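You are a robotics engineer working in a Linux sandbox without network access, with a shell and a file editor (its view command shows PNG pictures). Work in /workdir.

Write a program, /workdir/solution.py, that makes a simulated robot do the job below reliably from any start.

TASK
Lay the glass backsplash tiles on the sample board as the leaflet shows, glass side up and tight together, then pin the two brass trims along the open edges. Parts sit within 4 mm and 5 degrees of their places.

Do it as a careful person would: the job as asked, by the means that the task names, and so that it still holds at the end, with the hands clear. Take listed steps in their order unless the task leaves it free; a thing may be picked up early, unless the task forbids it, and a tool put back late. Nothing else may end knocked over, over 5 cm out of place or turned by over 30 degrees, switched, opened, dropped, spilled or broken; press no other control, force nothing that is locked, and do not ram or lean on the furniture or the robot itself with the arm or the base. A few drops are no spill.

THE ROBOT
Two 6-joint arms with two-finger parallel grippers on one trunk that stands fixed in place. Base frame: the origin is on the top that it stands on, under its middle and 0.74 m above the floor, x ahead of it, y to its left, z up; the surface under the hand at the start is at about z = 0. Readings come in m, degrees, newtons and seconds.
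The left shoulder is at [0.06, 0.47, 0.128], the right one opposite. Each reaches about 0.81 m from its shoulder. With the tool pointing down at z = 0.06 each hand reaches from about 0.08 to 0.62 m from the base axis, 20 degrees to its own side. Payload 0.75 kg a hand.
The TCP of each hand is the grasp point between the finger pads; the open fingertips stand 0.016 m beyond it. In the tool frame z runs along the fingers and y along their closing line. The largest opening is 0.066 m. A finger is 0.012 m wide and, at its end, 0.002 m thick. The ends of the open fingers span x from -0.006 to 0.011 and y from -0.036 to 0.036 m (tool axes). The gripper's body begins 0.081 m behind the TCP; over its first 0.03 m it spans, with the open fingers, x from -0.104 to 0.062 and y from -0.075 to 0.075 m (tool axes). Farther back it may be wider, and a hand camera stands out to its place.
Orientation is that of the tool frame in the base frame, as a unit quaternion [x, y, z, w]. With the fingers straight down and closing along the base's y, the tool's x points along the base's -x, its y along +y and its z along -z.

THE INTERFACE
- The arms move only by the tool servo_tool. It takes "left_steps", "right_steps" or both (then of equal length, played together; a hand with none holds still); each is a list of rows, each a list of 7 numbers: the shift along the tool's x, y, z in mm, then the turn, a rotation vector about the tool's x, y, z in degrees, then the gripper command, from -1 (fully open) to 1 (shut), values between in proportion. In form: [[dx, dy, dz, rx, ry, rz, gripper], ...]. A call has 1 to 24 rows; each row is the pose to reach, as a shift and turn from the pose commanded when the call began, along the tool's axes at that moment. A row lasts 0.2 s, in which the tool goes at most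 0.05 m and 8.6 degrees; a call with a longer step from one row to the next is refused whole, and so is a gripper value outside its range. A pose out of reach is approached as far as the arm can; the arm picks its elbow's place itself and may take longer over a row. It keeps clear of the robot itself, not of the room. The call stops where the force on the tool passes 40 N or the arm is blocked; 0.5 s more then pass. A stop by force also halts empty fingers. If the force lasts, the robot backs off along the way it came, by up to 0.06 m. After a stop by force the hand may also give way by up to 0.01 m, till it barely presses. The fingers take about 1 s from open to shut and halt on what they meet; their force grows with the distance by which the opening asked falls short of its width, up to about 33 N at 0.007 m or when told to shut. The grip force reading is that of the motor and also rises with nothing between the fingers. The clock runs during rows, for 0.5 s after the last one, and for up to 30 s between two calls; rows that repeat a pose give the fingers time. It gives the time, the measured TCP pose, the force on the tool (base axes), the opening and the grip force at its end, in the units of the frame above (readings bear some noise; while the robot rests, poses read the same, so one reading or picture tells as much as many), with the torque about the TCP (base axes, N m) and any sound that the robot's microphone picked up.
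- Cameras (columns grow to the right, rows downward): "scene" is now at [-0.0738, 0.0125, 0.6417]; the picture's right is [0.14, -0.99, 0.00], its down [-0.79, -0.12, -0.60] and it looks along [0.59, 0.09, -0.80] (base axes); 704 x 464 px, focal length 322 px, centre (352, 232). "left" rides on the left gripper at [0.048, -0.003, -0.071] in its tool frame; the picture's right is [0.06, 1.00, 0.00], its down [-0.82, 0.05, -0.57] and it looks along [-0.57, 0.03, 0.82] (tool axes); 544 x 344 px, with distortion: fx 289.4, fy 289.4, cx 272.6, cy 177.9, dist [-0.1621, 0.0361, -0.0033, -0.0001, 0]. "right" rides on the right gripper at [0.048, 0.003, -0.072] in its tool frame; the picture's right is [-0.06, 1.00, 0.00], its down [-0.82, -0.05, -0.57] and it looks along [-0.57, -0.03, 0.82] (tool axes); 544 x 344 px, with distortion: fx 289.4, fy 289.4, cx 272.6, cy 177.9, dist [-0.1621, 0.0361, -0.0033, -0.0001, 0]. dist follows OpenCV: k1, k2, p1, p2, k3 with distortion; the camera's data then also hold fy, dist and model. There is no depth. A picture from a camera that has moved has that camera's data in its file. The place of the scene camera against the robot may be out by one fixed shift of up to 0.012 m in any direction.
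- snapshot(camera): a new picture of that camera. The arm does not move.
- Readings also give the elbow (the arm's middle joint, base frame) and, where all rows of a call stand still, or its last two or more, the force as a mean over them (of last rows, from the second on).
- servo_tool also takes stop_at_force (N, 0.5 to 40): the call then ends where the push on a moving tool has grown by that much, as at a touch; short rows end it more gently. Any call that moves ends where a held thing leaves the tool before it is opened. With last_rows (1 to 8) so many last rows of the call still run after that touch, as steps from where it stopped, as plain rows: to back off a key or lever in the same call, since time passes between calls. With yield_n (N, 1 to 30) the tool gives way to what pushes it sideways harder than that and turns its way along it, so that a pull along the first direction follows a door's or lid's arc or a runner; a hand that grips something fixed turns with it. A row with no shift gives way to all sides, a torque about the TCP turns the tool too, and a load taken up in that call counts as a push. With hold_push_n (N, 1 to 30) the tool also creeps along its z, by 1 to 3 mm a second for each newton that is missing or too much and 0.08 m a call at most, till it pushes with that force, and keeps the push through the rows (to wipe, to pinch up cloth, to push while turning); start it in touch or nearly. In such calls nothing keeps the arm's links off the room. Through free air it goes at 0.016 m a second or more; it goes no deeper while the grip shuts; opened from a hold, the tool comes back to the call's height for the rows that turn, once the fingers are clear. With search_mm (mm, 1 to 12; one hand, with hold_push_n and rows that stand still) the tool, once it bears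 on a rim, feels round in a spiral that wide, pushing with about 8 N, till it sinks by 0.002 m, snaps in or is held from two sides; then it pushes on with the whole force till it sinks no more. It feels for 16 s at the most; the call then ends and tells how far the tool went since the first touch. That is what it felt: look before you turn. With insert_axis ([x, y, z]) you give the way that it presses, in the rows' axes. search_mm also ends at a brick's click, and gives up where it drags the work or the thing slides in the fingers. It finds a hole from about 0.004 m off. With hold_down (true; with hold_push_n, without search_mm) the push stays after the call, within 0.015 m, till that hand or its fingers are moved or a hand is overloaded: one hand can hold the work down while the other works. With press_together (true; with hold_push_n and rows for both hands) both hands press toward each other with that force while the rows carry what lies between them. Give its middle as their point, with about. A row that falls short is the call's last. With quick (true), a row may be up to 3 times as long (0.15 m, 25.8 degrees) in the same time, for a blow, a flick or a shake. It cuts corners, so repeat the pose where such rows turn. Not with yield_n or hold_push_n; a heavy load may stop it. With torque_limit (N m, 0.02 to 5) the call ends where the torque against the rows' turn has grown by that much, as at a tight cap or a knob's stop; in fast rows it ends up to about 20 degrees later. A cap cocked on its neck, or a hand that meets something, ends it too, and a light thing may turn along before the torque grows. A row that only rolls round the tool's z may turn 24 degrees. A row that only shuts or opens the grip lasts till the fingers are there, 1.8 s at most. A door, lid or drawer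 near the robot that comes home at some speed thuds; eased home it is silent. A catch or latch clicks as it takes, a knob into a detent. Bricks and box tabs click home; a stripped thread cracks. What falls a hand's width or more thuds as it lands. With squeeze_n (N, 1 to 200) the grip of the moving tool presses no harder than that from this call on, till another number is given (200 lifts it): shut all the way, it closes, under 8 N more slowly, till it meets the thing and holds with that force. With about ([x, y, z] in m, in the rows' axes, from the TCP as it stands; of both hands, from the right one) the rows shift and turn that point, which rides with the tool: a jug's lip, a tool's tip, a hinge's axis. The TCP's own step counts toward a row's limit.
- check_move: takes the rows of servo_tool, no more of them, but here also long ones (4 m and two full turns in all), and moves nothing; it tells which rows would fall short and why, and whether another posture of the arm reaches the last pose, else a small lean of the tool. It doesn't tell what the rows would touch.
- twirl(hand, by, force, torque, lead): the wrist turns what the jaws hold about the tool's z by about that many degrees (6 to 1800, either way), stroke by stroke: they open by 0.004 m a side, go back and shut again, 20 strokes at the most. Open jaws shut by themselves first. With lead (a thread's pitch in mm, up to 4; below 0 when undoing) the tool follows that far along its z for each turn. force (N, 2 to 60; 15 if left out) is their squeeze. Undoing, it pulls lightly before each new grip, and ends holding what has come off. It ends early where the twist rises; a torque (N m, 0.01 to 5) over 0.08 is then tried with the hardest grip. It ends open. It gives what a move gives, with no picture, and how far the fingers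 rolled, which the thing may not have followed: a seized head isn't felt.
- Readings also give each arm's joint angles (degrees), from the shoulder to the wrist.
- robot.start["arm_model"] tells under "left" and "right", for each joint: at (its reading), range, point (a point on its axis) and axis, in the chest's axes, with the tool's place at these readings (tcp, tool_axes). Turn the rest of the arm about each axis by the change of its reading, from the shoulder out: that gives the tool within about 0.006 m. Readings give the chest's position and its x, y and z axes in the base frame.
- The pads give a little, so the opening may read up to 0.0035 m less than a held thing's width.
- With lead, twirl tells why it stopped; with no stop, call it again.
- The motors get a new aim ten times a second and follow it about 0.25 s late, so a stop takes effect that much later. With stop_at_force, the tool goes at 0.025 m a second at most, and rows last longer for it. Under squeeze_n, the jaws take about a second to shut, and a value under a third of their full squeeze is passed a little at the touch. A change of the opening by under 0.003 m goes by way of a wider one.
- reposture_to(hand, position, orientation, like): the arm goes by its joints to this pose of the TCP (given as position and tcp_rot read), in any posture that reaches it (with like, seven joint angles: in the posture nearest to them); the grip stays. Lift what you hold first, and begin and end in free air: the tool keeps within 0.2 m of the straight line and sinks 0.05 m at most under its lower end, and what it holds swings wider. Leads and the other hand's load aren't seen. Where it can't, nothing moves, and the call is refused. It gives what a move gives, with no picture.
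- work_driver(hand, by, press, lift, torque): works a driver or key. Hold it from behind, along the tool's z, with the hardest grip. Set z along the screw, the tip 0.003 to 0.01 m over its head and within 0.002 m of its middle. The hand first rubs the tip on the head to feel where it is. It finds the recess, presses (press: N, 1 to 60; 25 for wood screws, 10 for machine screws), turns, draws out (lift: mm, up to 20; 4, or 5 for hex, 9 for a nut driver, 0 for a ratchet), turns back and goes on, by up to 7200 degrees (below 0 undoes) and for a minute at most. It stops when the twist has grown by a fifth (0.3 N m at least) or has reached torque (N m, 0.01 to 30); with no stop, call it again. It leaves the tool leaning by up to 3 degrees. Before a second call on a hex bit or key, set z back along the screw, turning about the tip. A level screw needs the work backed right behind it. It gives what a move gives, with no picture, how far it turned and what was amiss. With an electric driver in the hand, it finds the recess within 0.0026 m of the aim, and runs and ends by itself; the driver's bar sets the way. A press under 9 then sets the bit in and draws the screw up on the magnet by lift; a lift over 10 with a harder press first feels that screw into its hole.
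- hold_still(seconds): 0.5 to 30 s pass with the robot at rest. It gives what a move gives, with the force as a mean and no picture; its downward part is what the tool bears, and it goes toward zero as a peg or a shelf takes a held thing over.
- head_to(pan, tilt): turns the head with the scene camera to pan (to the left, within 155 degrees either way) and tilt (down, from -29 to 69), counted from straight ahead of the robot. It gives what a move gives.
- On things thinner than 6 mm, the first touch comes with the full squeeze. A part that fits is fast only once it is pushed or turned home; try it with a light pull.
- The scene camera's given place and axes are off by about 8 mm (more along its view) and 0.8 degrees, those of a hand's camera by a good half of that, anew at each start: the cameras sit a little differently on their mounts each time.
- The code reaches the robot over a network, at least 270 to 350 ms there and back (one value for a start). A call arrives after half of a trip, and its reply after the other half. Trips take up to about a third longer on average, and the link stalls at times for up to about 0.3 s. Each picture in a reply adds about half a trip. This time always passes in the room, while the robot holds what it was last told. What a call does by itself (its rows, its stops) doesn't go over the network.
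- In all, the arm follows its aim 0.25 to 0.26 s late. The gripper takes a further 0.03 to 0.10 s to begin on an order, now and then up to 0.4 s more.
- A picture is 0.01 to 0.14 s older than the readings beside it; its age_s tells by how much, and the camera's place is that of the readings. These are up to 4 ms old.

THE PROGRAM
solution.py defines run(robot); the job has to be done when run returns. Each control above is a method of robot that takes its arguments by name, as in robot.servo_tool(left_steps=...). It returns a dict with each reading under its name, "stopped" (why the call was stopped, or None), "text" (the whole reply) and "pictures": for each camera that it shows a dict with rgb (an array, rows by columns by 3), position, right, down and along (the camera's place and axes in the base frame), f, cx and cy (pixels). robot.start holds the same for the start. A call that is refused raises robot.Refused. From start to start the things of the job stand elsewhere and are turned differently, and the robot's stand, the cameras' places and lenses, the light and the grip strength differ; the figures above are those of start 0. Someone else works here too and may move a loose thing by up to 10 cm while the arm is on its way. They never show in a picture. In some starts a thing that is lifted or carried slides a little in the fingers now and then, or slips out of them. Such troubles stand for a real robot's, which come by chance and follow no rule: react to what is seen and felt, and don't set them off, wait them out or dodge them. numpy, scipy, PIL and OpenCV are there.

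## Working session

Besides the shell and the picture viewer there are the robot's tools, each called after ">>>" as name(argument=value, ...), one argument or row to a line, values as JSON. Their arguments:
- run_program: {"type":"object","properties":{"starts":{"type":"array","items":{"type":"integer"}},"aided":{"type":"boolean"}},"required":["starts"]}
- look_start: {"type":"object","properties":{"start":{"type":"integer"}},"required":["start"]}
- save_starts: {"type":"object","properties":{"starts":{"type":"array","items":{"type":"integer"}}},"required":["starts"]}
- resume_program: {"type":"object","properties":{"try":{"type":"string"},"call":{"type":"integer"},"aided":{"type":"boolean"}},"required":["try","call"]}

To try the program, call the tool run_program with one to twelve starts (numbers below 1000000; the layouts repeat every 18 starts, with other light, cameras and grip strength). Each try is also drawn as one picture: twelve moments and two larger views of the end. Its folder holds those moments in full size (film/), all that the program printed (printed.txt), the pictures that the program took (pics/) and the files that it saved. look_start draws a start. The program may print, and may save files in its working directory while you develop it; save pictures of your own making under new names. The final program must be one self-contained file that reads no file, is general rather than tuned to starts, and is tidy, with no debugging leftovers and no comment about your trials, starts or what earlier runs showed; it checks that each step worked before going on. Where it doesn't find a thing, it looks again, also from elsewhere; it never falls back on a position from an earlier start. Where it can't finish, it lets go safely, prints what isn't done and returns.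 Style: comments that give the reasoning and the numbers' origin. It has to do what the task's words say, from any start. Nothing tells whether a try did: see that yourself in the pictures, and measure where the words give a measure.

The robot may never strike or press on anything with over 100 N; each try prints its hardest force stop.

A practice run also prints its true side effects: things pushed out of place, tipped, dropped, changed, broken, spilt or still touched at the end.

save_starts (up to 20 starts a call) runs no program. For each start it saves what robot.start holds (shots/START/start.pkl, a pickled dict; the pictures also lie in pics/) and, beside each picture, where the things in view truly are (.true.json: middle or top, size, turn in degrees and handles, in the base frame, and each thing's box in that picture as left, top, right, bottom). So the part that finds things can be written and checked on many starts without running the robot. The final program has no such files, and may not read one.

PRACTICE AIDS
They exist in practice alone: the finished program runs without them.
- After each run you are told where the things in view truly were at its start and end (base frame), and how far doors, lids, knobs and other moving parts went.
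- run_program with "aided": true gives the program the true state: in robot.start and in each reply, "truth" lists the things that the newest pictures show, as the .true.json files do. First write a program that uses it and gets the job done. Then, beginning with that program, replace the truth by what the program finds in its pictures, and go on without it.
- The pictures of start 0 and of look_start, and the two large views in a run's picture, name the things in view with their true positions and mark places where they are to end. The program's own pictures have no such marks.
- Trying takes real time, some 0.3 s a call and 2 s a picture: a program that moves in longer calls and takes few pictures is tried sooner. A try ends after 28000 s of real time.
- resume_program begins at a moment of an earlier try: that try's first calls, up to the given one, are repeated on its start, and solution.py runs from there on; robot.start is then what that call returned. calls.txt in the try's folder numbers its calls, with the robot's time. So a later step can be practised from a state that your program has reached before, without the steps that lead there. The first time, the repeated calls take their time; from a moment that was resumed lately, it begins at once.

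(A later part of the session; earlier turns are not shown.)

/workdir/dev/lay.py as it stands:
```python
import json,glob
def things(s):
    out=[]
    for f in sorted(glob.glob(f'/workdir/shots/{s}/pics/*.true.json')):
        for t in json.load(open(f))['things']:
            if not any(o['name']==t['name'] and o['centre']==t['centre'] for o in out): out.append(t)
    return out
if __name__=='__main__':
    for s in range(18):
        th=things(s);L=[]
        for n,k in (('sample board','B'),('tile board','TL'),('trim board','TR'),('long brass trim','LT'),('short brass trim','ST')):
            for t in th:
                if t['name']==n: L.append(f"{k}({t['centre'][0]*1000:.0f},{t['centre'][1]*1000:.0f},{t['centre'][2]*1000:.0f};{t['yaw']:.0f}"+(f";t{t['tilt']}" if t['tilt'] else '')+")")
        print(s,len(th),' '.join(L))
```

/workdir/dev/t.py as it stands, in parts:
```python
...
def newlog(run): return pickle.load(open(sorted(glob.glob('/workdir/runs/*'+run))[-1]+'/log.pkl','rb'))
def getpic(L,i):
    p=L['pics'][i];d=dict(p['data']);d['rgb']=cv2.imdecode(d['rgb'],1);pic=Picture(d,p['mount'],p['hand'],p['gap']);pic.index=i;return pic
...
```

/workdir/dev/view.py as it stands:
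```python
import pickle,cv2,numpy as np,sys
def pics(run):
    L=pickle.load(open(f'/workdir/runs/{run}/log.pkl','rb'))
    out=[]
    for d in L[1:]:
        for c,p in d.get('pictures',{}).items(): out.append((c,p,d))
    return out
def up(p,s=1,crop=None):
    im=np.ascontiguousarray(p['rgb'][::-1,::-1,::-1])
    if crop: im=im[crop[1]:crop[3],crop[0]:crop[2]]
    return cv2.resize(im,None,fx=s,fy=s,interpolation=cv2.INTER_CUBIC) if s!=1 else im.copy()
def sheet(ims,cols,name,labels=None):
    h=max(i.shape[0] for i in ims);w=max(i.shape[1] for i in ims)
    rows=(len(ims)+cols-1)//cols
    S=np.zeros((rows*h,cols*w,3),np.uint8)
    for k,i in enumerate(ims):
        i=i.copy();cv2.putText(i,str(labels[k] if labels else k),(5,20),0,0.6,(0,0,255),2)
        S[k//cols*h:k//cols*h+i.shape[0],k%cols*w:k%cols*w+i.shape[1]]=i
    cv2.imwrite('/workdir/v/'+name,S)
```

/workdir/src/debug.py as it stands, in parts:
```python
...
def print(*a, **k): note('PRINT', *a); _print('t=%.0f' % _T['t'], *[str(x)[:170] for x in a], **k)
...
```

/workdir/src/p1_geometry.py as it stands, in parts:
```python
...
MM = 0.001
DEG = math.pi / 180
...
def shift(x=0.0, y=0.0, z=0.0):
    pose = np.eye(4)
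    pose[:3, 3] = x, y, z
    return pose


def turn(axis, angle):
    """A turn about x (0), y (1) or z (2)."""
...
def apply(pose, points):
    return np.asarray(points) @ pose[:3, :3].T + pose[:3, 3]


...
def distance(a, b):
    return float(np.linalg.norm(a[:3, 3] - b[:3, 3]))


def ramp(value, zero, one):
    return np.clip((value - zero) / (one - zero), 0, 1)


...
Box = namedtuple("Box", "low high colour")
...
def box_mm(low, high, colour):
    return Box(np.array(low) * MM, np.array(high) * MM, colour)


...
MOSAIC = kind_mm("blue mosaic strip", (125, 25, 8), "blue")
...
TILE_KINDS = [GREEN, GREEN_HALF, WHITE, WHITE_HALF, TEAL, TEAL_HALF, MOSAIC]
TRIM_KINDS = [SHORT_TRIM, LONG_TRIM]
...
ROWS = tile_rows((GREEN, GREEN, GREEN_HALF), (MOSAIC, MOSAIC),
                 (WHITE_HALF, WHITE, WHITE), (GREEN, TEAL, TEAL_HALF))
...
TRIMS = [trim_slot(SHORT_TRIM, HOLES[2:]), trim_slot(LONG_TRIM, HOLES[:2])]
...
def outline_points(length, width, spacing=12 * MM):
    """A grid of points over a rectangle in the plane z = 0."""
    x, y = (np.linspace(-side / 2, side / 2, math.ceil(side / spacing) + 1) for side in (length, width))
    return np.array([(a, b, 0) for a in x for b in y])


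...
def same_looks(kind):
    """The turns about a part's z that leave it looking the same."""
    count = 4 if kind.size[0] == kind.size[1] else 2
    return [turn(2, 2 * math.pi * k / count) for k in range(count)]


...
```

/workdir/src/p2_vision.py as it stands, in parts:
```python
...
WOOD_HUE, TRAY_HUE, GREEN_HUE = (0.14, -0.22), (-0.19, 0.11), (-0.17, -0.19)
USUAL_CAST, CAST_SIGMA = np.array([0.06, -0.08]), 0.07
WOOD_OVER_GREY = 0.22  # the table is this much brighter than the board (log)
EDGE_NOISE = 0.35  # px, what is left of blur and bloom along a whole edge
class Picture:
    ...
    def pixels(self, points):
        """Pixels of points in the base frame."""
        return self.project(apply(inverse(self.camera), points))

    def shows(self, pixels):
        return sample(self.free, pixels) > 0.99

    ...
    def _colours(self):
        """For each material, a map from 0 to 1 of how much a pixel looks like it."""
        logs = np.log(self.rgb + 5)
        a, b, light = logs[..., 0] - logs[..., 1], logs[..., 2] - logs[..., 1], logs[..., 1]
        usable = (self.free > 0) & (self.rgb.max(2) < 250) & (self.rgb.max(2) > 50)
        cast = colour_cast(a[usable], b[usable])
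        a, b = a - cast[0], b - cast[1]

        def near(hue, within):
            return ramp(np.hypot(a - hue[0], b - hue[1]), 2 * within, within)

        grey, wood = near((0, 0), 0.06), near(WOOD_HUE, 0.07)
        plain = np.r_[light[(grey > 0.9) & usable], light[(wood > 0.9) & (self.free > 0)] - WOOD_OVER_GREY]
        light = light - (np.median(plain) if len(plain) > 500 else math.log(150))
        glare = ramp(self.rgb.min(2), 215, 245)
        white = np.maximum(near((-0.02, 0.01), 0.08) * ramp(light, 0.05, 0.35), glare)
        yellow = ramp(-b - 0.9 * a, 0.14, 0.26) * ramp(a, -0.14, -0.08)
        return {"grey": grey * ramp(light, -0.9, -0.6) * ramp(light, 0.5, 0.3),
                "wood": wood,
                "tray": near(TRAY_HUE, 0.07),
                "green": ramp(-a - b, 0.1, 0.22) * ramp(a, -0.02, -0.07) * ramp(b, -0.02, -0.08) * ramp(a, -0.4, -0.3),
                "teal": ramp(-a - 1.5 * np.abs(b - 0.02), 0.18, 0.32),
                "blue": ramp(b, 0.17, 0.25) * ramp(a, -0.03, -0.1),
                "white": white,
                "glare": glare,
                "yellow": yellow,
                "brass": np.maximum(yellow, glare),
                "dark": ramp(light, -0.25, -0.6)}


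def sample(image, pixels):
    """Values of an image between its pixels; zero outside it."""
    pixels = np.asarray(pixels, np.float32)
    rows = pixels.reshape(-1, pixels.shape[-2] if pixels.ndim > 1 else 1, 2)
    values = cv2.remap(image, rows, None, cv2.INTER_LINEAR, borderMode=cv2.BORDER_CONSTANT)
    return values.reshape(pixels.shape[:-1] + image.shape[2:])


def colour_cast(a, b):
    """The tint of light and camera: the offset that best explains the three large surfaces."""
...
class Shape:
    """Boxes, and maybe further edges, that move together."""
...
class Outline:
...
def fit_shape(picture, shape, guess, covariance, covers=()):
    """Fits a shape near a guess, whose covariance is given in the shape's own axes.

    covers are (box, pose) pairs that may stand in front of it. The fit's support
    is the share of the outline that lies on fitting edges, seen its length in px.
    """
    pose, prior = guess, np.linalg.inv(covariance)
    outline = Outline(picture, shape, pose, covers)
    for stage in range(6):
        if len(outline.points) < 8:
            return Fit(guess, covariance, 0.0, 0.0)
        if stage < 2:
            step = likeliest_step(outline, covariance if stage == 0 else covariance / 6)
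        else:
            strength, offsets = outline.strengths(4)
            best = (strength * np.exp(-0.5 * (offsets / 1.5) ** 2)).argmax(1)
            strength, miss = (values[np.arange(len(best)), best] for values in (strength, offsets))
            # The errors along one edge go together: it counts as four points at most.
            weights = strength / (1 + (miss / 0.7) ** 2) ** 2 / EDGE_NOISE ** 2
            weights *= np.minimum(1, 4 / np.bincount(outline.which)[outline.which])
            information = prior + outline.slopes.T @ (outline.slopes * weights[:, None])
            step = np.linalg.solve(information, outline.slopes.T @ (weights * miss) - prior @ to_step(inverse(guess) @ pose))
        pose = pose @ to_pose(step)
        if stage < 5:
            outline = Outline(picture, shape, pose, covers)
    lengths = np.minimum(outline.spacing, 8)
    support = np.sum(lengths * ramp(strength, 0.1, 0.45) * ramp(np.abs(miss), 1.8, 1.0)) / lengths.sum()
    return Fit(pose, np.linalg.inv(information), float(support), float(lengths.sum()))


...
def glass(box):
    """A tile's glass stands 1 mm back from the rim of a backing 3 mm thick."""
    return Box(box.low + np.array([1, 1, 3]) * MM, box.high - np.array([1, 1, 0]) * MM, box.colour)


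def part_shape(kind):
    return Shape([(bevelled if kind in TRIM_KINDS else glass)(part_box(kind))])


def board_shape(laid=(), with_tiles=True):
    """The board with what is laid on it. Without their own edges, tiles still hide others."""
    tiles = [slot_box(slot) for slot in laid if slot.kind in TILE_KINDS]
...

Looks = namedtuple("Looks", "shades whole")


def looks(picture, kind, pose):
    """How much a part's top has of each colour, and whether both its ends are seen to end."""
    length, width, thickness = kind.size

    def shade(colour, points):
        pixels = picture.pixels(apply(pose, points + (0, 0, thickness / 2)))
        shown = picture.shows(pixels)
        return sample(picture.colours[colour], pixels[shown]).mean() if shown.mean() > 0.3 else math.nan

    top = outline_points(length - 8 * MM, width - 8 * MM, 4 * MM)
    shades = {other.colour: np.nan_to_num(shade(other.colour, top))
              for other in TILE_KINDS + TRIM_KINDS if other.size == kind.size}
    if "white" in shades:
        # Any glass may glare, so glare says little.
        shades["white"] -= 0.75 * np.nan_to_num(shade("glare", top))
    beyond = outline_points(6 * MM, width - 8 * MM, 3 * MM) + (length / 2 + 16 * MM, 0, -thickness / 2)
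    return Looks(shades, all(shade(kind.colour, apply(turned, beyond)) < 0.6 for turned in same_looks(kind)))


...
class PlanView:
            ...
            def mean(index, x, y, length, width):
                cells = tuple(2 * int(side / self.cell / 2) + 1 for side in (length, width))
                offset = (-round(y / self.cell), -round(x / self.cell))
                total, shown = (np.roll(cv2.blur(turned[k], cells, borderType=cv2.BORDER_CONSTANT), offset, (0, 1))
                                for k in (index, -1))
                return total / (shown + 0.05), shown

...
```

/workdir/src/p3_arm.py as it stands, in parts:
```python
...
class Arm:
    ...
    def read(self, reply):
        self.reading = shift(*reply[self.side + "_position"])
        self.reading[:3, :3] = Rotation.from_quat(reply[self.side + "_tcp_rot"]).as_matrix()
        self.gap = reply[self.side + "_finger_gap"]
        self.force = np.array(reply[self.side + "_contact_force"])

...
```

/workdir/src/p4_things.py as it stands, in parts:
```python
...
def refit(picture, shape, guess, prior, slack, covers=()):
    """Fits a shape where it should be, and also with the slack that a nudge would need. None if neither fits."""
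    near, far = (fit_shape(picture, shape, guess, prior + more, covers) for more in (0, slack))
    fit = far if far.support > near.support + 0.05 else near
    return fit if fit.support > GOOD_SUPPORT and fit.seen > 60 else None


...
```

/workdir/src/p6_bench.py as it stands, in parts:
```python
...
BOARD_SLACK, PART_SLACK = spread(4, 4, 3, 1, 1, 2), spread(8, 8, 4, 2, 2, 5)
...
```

```bash
cd /workdir && export OMP_NUM_THREADS=1 && python3 - <<'E'
import re
s=open('/workdir/src/p2_vision.py').read()
s=s.replace('''    """A tile's glass stands 1 mm back from the rim of a backing 3 mm thick."""
    return Box(box.low + np.array([1, 1, 3]) * MM, box.high - np.array([1, 1, 0]) * MM, box.colour)''','''    """A tile's glass stands 1.7 mm back from the rim of a backing 3 mm thick."""
    return Box(box.low + np.array([1.7, 1.7, 3]) * MM, box.high - np.array([1.7, 1.7, 0]) * MM, box.colour)''')
open('/workdir/src/p2_vision.py','w').write(s)
E
cat > dev/tfollow.py <<'E'
# right and wrong follow fits: support statistics
exec(open('/workdir/dev/t.py').read())
SL=sum(ROWS,[])+TRIMS
rng=np.random.default_rng(0);R={}
def kind_of(f):
    b=f['boxes'][0];sz=b[1]-b[0]
    return min([k for k in TILE_KINDS+TRIM_KINDS if k.colour==b[2]],key=lambda k:np.abs(np.array(k.size)-sz)[:2].sum())
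for run in sys.argv[1:]:
    L=newlog(run);seen=set();last=None
    for f in L['fits']:
        w=f['where'];key=(f['pic'],w)
        if key in seen or not w.endswith('refit'): continue
        seen.add(key);p=L['pics'][f['pic']]
        if run=='012_start0' and f['pic']>80: break
        if last!=f['pic']: pic=getpic(L,f['pic']);last=f['pic']
        covers=[(Box(*b),P) for b,P in f['covers']]
        if f['edges']:
            if 'inspect' in w: continue
            name='board '+('hover' if 'hover' in w else 'push');sh=board_shape(SL[:p['laid']]);slack=BOARD_SLACK
        elif 'inspect' in w: continue
        else:
            k=kind_of(f);name=('held ' if 'hover' in w else 'grasp ' if p['where'].endswith('pick') else 'above ')+k.colour;sh=part_shape(k);slack=PART_SLACK
        a=fit_shape(pic,sh,f['guess'],f['prior'],covers);b=fit_shape(pic,sh,f['guess'],f['prior']+slack,covers)
        wrong=[]
        if 'held' not in name:
          for _ in range(2):
            ang=rng.uniform(0,6.28);d=rng.uniform(.012,.07);g=a.pose@shift(d*np.cos(ang),d*np.sin(ang))@turn(2,rng.normal(0,6)*DEG)
            c=refit(pic,sh,g,f['prior'],slack,covers,0) if refit.__code__.co_argcount>6 else max((fit_shape(pic,sh,g,f['prior']+m,covers) for m in (0,slack)),key=lambda x:x.support)
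            if c and c.seen>60 and distance(c.pose,a.pose)>.006 and ('board' in name or distance(c.pose,a.pose)<.05): wrong.append((c.support,run[9:],f['pic']))
        R.setdefault(name,[[],[]]);R[name][0].append((max(a.support,b.support),run[9:],f['pic']));R[name][1]+=wrong
for k in sorted(R):
    r,w=sorted(R[k][0]),sorted(R[k][1])[::-1];F=lambda x:' '.join('%.2f(%s/%d)'%y for y in x)
    print('%-12s n=%2d med %.2f low %s | wrong n=%d %s'%(k,len(r),r[len(r)//2][0],F(r[:3]),len(w),F(w[:4])))
E
time python3 dev/tfollow.py 012_start{0,3,6,10,15}
```

```text
above blue   n=16 med 0.82 low 0.59(10/76) 0.63(10/80) 0.63(6/87) | wrong n=21 0.91(6/74) 0.91(10/67) 0.90(3/55) 0.84(6/96)
above green  n=25 med 0.96 low 0.87(10/56) 0.89(3/48) 0.90(15/36) | wrong n=15 0.98(15/52) 0.68(6/50) 0.61(15/52) 0.54(3/37)
above teal   n= 2 med 0.99 low 0.96(6/152) 0.99(6/145) | wrong n=2 0.97(6/152) 0.08(6/152)
above white  n=13 med 0.99 low 0.96(3/72) 0.96(3/84) 0.97(6/133) | wrong n=13 0.71(6/125) 0.42(3/72) 0.41(3/68) 0.40(6/117)
board hover  n=29 med 0.85 low 0.52(10/45) 0.64(0/39) 0.70(6/52) | wrong n=54 0.84(10/51) 0.80(3/39) 0.80(3/39) 0.75(10/62)
board push   n=43 med 0.91 low 0.75(0/76) 0.75(0/69) 0.78(15/44) | wrong n=70 0.85(6/41) 0.73(15/39) 0.65(10/47) 0.63(3/46)
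grasp blue   n=11 med 0.74 low 0.66(10/86) 0.67(6/81) 0.67(10/72) | wrong n=12 0.87(3/56) 0.82(6/98) 0.64(6/71) 0.57(10/72)
grasp green  n=23 med 0.97 low 0.85(0/62) 0.87(10/57) 0.91(0/55) | wrong n=20 0.71(6/141) 0.70(15/54) 0.41(0/47) 0.29(15/37)
grasp teal   n= 2 med 0.95 low 0.80(6/146) 0.95(6/153) | wrong n=4 0.44(6/153) 0.36(6/153) 0.25(6/146) 0.14(6/146)
grasp white  n=13 med 0.69 low 0.65(6/123) 0.65(3/73) 0.67(3/85) | wrong n=12 0.36(6/106) 0.32(3/85) 0.26(6/123) 0.24(6/118)
held blue    n= 6 med 0.81 low 0.70(6/95) 0.71(6/72) 0.76(3/62) | wrong n=0 
held green   n=17 med 0.92 low 0.78(3/39) 0.85(10/58) 0.88(0/63) | wrong n=0 
held teal    n= 2 med 1.00 low 0.95(6/154) 1.00(6/147) | wrong n=0 
held white   n= 4 med 0.82 low 0.80(6/135) 0.81(6/132) 0.82(6/119) | wrong n=0 
real	1m17.262s
user	1m17.089s
sys	0m0.148s
```

```bash
cd /workdir && export OMP_NUM_THREADS=1 && cat > dev/moved.py <<'E'
exec(open('/workdir/dev/t.py').read())
for run in sys.argv[1:]:
    L=newlog(run);last={};print(run)
    for i,p in enumerate(L['pics']):
        for t in p['truth'] or []:
            n=t['name']
            if n.endswith('board') or 'trim' in n or 'vase' in n:
                v=np.r_[np.array(t['centre'])*1e3,t['yaw']]
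                if n in last and np.abs(v-last[n][0]).max()>1.5: print('  ',n,'t=%.0f..%.0f p%d'%(last[n][1],p['t'],i),last[n][0],v,p['where'][-40:])
                if n not in last or np.abs(v-last[n][0]).max()>1.5: last[n]=[v,p['t']]
                last[n][1]=p['t']
E
python3 dev/moved.py 012_start{0,2,3,6,10,15}
```

```text
012_start0
012_start2
012_start3
012_start6
012_start10
012_start15
```

```bash
cd /workdir && export OMP_NUM_THREADS=1 && cat > dev/wall.py <<'E'
exec(open('/workdir/dev/t.py').read())
for run in sys.argv[1:]:
    L=newlog(run);out=[];rat=[];hue=[]
    for i,p in enumerate(L['pics']):
        if 'survey' not in p['where']: continue
        pic=getpic(L,i);l=np.log(pic.rgb[...,1]+5);m={k:(pic.colours[k]>.9)&(pic.free>0) for k in ('wood','tray','grey')}
        if m['wood'].sum()>5000 and m['tray'].sum()>5000: rat.append(np.median(l[m['tray']])-np.median(l[m['wood']])+WOOD_OVER_GREY)
        if p['side']!='left' or len(out)>=6: continue
        ys=np.arange(.56,.85,.005);P=np.array([[(x,y,0) for x in np.arange(.15,.7,.01)] for y in ys]);px=pic.pixels(P);sh=pic.shows(px)&(np.linalg.norm(P-pic.camera[:3,3],axis=2)<.5);w=(sample(pic.colours['wood'],px)*sh).sum(1)
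        ok=(w>6)&(w>.5*sh.sum(1));out.append('%.3f'%ys[ok].max() if ok.any() else '-')
    print(run,out,'tray %.2f+-%.2f'%(np.mean(rat),np.std(rat)))
E
python3 dev/wall.py 012_start{0,2,3,6,10,15}
```

```text
012_start0 ['-', '-', '0.725', '0.725', '0.730', '0.730'] tray -0.08+-0.18
012_start2 ['0.565', '0.580', '0.630', '0.630', '0.635', '0.570'] tray 0.05+-0.13
012_start3 ['0.560', '0.575', '0.680', '0.675', '0.680', '0.685'] tray 0.04+-0.14
012_start6 ['-', '0.575', '0.680', '0.680', '0.685', '0.690'] tray 0.02+-0.14
012_start10 ['-', '0.570', '0.670', '0.675', '0.675', '0.670'] tray 0.03+-0.09
012_start15 ['-', '-', '0.725', '0.730', '0.730', '0.725'] tray -0.02+-0.15
```

```bash
cd /workdir && export OMP_NUM_THREADS=1 && mkdir -p old && cp -r src old/src_012 && python3 - <<'E'
def sub(f,a,b):
    s=open('/workdir/src/'+f).read()
    assert s.count(a)==1,(f,s.count(a),a[:60])
    open('/workdir/src/'+f,'w').write(s.replace(a,b))
# vision
sub('p2_vision.py','WOOD_OVER_GREY = 0.22  # the table is this much brighter than the board (log)','WOOD_OVER_GREY = 0.22  # the table is this much brighter than board and trays (log)')
sub('p2_vision.py','''        grey, wood = near((0, 0), 0.06), near(WOOD_HUE, 0.07)
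        plain = np.r_[light[(grey > 0.9) & usable], light[(wood > 0.9) & (self.free > 0)] - WOOD_OVER_GREY]
        light = light - (np.median(plain) if len(plain) > 500 else math.log(150))
''','''        grey, wood, tray = near((0, 0), 0.06), near(WOOD_HUE, 0.07), near(TRAY_HUE, 0.07)
        # White glass has the board's hue too, so grey counts little toward the plain brightness.
        plain = np.r_[light[(grey > 0.9) & usable][::3], light[(tray > 0.9) & usable],
                      light[(wood > 0.9) & (self.free > 0)] - WOOD_OVER_GREY]
        light = light - (np.median(plain) if len(plain) > 500 else math.log(150))
''')
sub('p2_vision.py','''                "tray": near(TRAY_HUE, 0.07),
''','')
sub('p2_vision.py','''    support = np.sum(lengths * ramp(strength, 0.1, 0.45) * ramp(np.abs(miss), 1.8, 1.0)) / lengths.sum()
''','''    # From close up, the rounding of an edge spans more than a pixel.
    allowed = np.maximum(1, 0.5 * MM * np.linalg.norm(outline.slopes[:, :3], axis=1))
    support = np.sum(lengths * ramp(strength, 0.08, 0.35) * ramp(np.abs(miss) / allowed, 1.8, 1.0)) / lengths.sum()
''')
sub('p2_vision.py','''Looks = namedtuple("Looks", "shades whole")
''','''Looks = namedtuple("Looks", "shades whole runs_on")
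''')
sub('p2_vision.py','''    """How much a part's top has of each colour, and whether both its ends are seen to end."""''','''    """How much a part's top has of each colour, and whether it is seen to end, or to run on, where it should end."""''')
sub('p2_vision.py','''    return Looks(shades, all(shade(kind.colour, apply(turned, beyond)) < 0.6 for turned in same_looks(kind)))''','''    ends = np.array([shade(kind.colour, apply(turned, beyond)) for turned in same_looks(kind)])
    return Looks(shades, bool(np.all(ends < 0.6)), bool(np.any(ends > 0.6)))''')
E
time python3 dev/tfollow.py 012_start{0,3,6,10,15}; sed -n 1,40p dev/tscan.py
```

```text
above blue   n=16 med 0.86 low 0.63(10/76) 0.65(6/87) 0.65(10/71) | wrong n=21 0.97(3/55) 0.96(6/74) 0.94(10/67) 0.91(6/64)
above green  n=25 med 0.98 low 0.90(10/56) 0.92(3/48) 0.94(0/61) | wrong n=15 0.99(15/52) 0.69(6/50) 0.63(15/52) 0.54(3/37)
above teal   n= 2 med 1.00 low 0.98(6/152) 1.00(6/145) | wrong n=2 0.99(6/152) 0.13(6/152)
above white  n=13 med 1.00 low 0.98(3/72) 0.98(3/68) 0.98(3/76) | wrong n=12 0.74(6/125) 0.67(3/72) 0.57(3/68) 0.47(3/84)
board hover  n=29 med 0.87 low 0.59(10/45) 0.74(0/39) 0.75(6/52) | wrong n=54 0.90(10/51) 0.87(3/39) 0.87(3/39) 0.78(10/62)
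board push   n=43 med 0.94 low 0.75(0/76) 0.76(0/69) 0.83(15/44) | wrong n=70 0.87(6/41) 0.74(15/39) 0.68(3/46) 0.66(10/47)
grasp blue   n=11 med 0.86 low 0.77(10/86) 0.78(10/72) 0.84(6/94) | wrong n=12 0.98(3/56) 0.96(6/98) 0.72(6/71) 0.68(10/72)
grasp green  n=23 med 0.99 low 0.93(0/62) 0.96(10/57) 0.97(15/47) | wrong n=20 0.73(6/141) 0.73(15/54) 0.48(0/47) 0.41(15/60)
grasp teal   n= 2 med 0.99 low 0.88(6/146) 0.99(6/153) | wrong n=4 0.48(6/153) 0.41(6/153) 0.41(6/146) 0.17(6/146)
grasp white  n=13 med 0.99 low 0.95(6/134) 0.98(3/69) 0.98(6/114) | wrong n=11 0.56(3/85) 0.53(3/77) 0.43(6/118) 0.43(6/110)
held blue    n= 6 med 0.91 low 0.82(6/95) 0.85(6/72) 0.87(3/62) | wrong n=0 
held green   n=17 med 0.97 low 0.86(3/39) 0.92(0/63) 0.93(10/51) | wrong n=0 
held teal    n= 2 med 1.00 low 0.97(6/154) 1.00(6/147) | wrong n=0 
held white   n= 4 med 0.94 low 0.88(6/135) 0.89(6/132) 0.94(6/119) | wrong n=0 
exec(open('/workdir/dev/t.py').read())
from lay import things
class FB(Bench):
    def __init__(s,B): s.room=Room();s.room.put_leaflet_behind(B);s.board=Thing(B,LEFT_OVER);s.laid=[];s.loose=[]
ims=[];labs=[]
for s in range(int(sys.argv[1]),int(sys.argv[2])):
    st=pickle.load(open(f'/workdir/shots/{s}/start.pkl','rb'));th=things(s);b=[t for t in th if t['name']=='sample board'][0]
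    for h in SIDES:
        p=st['pictures'][h];gap=st[h+'_finger_gap'];m,_=findmount(h,p,gap)
        pic=Picture(p,m,readhand(h,p),gap);im=upim(pic);t0=time.process_time()
        f=find_board(pic,board_shape());b_=FB(f.pose if f else truepose(b,.02));b_.scan(pic);out=[]
        for q in b_.loose:
            d=min([np.linalg.norm(q.pose[:2,3]-t['centre'][:2]) for t in th if t['name']==q.kind.name]+[9])
            out.append('%s %s%.2f d%.0f z%.0f'%(q.kind.name[:11],'W' if q.rank[0] else 'p',q.rank[1],d*1e3,q.pose[2,3]*1e3));dots(im,pic,part_shape(q.kind),q.pose)
        print(s,h[0],'%.1fs'%(time.process_time()-t0),' | '.join(out));ims.append(im);labs.append(f'{s}{h[0]}')
sheet(ims,4,'a.png',labs)
real	1m52.566s
user	1m52.309s
sys	0m0.183s
```

```bash
cd /workdir && export OMP_NUM_THREADS=1 && python3 dev/show.py 012_start10 76,71,45,012_start6/87,012_start0/76,39 2 1.15 && echo ok
```

```text
ok
```

View /workdir/v/a.png

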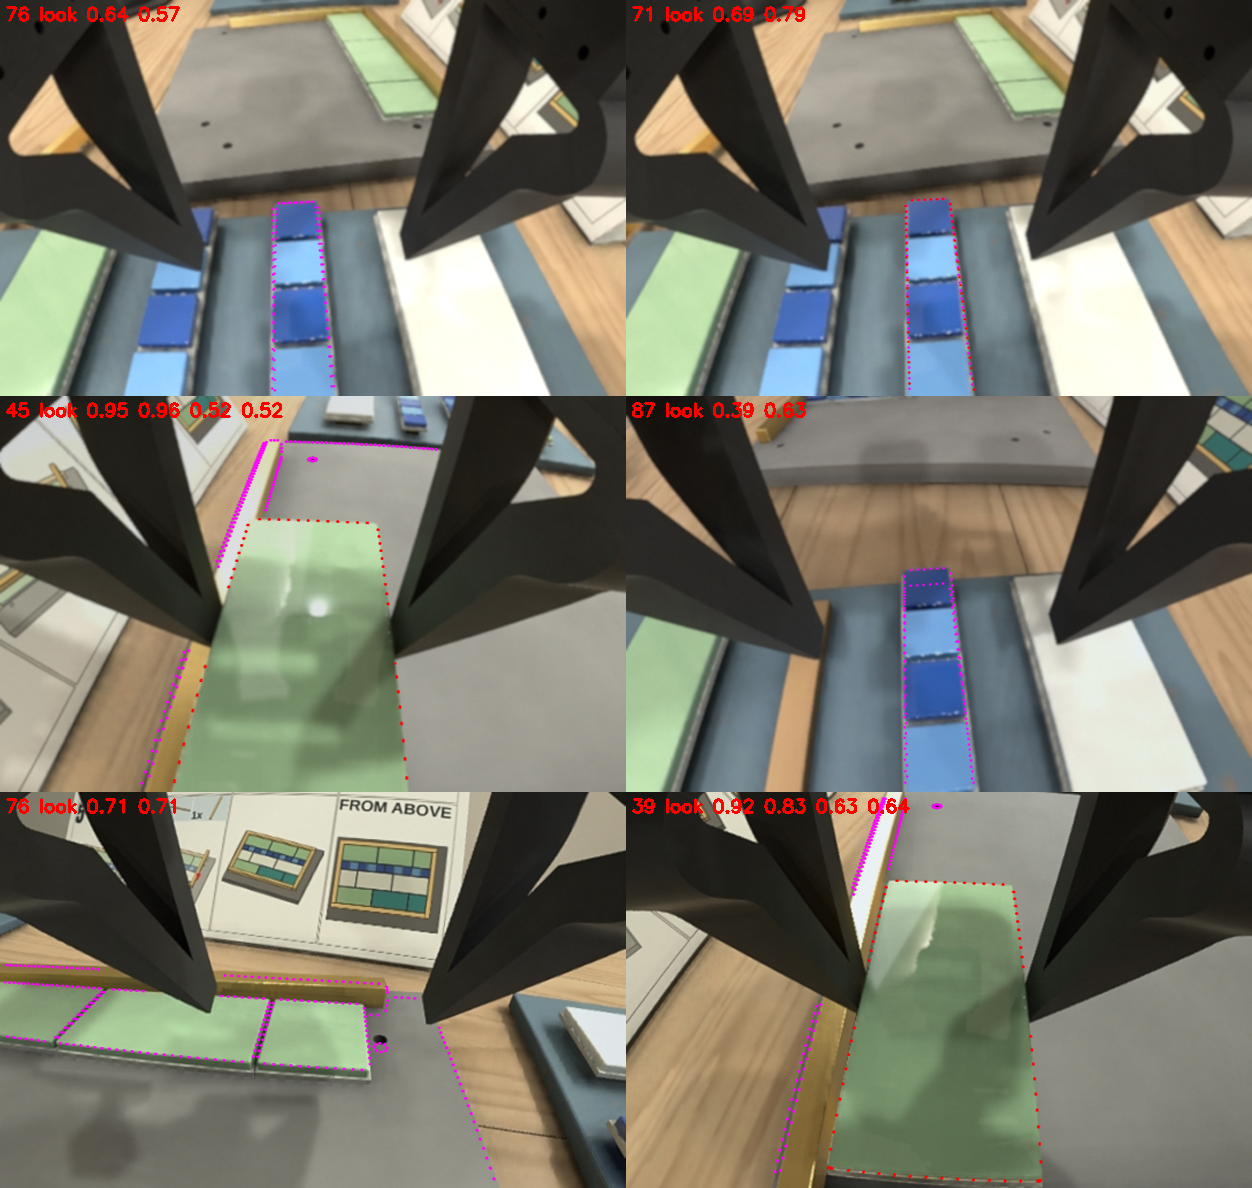

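```bash
cd /workdir && export OMP_NUM_THREADS=1 && python3 - <<'E'
exec(open('dev/t.py').read())
for run in ('012_start3','012_start6','012_start10','012_start15','012_start0','012_start2'):
    L=newlog(run);rows=[]
    for f in L['fits']:
        if f['edges'] or not f['boxes'] or f['boxes'][0][2]!='blue' or f['fit'][2]<.85 or f['fit'][3]<250 or 'inspect' in f['where']: continue
        if rows and rows[-1][0]==f['pic']: continue
        pic=getpic(L,f['pic']);logs=np.log(pic.rgb+5);a,b=logs[...,0]-logs[...,1],logs[...,2]-logs[...,1]
        us=(pic.free>0)&(pic.rgb.max(2)<250)&(pic.rgb.max(2)>50);c=colour_cast(a[us],b[us]);r=[]
        for k in range(5):
            px=pic.pixels(apply(f['fit'][0],outline_points(.012,.012,.004)+((k-2)*.025,0,.004)))
            r.append('%5.2f %4.2f %3.0f'%(np.median(sample(a,px))-c[0],np.median(sample(b,px))-c[1],np.median(sample(pic.rgb[...,1],px))) if pic.shows(px).all() else ' '*14)
        rows.append((f['pic'],' | '.join(r)))
    for r in rows[::max(1,len(rows)//4)][:4]: print(run[9:],*r)
E
```

```text
3 19 -0.46 0.60 116 | -0.38 0.25 211 | -0.51 0.62 119 | -0.38 0.26 210 | -0.51 0.61 111
3 20 -0.32 0.51 127 | -0.37 0.30 184 | -0.44 0.58 105 | -0.38 0.30 181 | -0.44 0.57  98
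3 55                |                | -0.40 0.58  72 | -0.32 0.29 133 | -0.27 0.49  84
3 57                | -0.22 0.23  91 | -0.05 0.16  67 | -0.24 0.24 138 | -0.08 0.23 148
6 75                | -0.39 0.32 172 | -0.53 0.62  94 | -0.37 0.31 152 | -0.38 0.58 122
6 76                | -0.37 0.31 124 | -0.57 0.64  45 | -0.38 0.32 123 | -0.18 0.38 120
10 20                | -0.29 0.27 190 | -0.39 0.55 114 | -0.36 0.30 192 | -0.41 0.57 111
10 67                |                | -0.58 0.63 100 | -0.37 0.30 185 | -0.39 0.57  91
10 82 -0.36 0.24 215 | -0.45 0.59 123 | -0.36 0.25 211 |                |               
15 19 -0.24 0.43 144 | -0.29 0.25 194 | -0.21 0.38 136 | -0.34 0.29 167 | -0.39 0.55  94
15 20 -0.29 0.48 117 | -0.36 0.31 174 | -0.43 0.58  99 | -0.37 0.30 163 | -0.41 0.57  89
15 34 -0.44 0.59 112 | -0.38 0.30 195 | -0.47 0.60 109 | -0.40 0.31 183 | -0.58 0.63  92
0 19 -0.42 0.57 101 | -0.37 0.31 170 | -0.42 0.57  95 | -0.37 0.30 162 | -0.44 0.58  92
0 20 -0.44 0.58  91 | -0.38 0.31 156 | -0.41 0.57  84 | -0.34 0.28 118 | -0.31 0.51  87
0 34 -0.49 0.60 107 | -0.39 0.32 185 | -0.49 0.60  97 | -0.41 0.32 174 | -0.51 0.61  99
0 36                | -0.35 0.29 194 | -0.38 0.55 111 | -0.35 0.30 184 | -0.39 0.55 108
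2 20                | -0.47 0.60 105 | -0.37 0.30 184 | -0.44 0.58 106 | -0.38 0.31 174
```

```bash
cd /workdir && export OMP_NUM_THREADS=1 && cat > dev/ed.py <<'E'
def sub(f,a,b):
    s=open('/workdir/src/'+f).read()
    assert s.count(a)==1,(f,s.count(a),a[:70])
    open('/workdir/src/'+f,'w').write(s.replace(a,b))
def between(f,a,b,new):
    "replaces from the start of a up to (not including) b; b=None: to the end"
    s=open('/workdir/src/'+f).read()
    assert s.count(a)==1,(f,s.count(a),a[:70])
    i=s.index(a);j=len(s) if b is None else s.index(b,i+1)
    open('/workdir/src/'+f,'w').write(s[:i]+new+s[j:])
E
python3 - <<'E'
exec(open('/workdir/dev/ed.py').read())
sub('p2_vision.py','''                "blue": ramp(b, 0.17, 0.25) * ramp(a, -0.03, -0.1),
''','''                "blue": blue,
                "dark blue": blue * ramp(b, 0.33, 0.42),
                "light blue": blue * ramp(b, 0.44, 0.35),
''')
sub('p2_vision.py','''        yellow = ramp(''','''        blue = ramp(b, 0.17, 0.25) * ramp(a, -0.03, -0.1)
        yellow = ramp(''')
sub('p2_vision.py','''def part_shape(kind):
''','''def part_shape(kind):
    if kind == MOSAIC:
        square = glass(box_mm((-12.5, -12.5, -4), (12.5, 12.5, 4), None))
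        return Shape([Box(square.low + (k * 25 * MM, 0, 0), square.high + (k * 25 * MM, 0, 0), "light blue" if k % 2 else "dark blue")
                      for k in range(-2, 3)])
''')
s=open('/workdir/dev/tfollow.py').read().replace("k=kind_of(f);","k=kind_of(f)\n            if os.environ.get('ONLY') and k.colour!=os.environ['ONLY']: continue\n            ").replace("            if 'inspect' in w: continue\n            name","            if 'inspect' in w or os.environ.get('ONLY'): continue\n            name").replace("b=f['boxes'][0];","b=f['boxes'][0]\n    if 'blue' in b[2]: return MOSAIC\n    ")
open('/workdir/dev/tfollow.py','w').write(s)
E
time ONLY=blue python3 dev/tfollow.py 012_start{3,6,10}
```

```text
above blue   n=16 med 0.80 low 0.65(10/76) 0.68(6/87) 0.70(10/67) | wrong n=13 0.79(3/55) 0.70(10/67) 0.67(10/80) 0.55(10/71)
grasp blue   n=11 med 0.89 low 0.82(10/72) 0.83(10/68) 0.86(6/81) | wrong n=14 0.67(10/68) 0.66(6/94) 0.64(6/75) 0.63(6/98)
held blue    n= 6 med 0.90 low 0.86(3/57) 0.86(6/99) 0.89(6/95) | wrong n=0 
real	0m36.572s
user	0m36.262s
sys	0m0.213s
```

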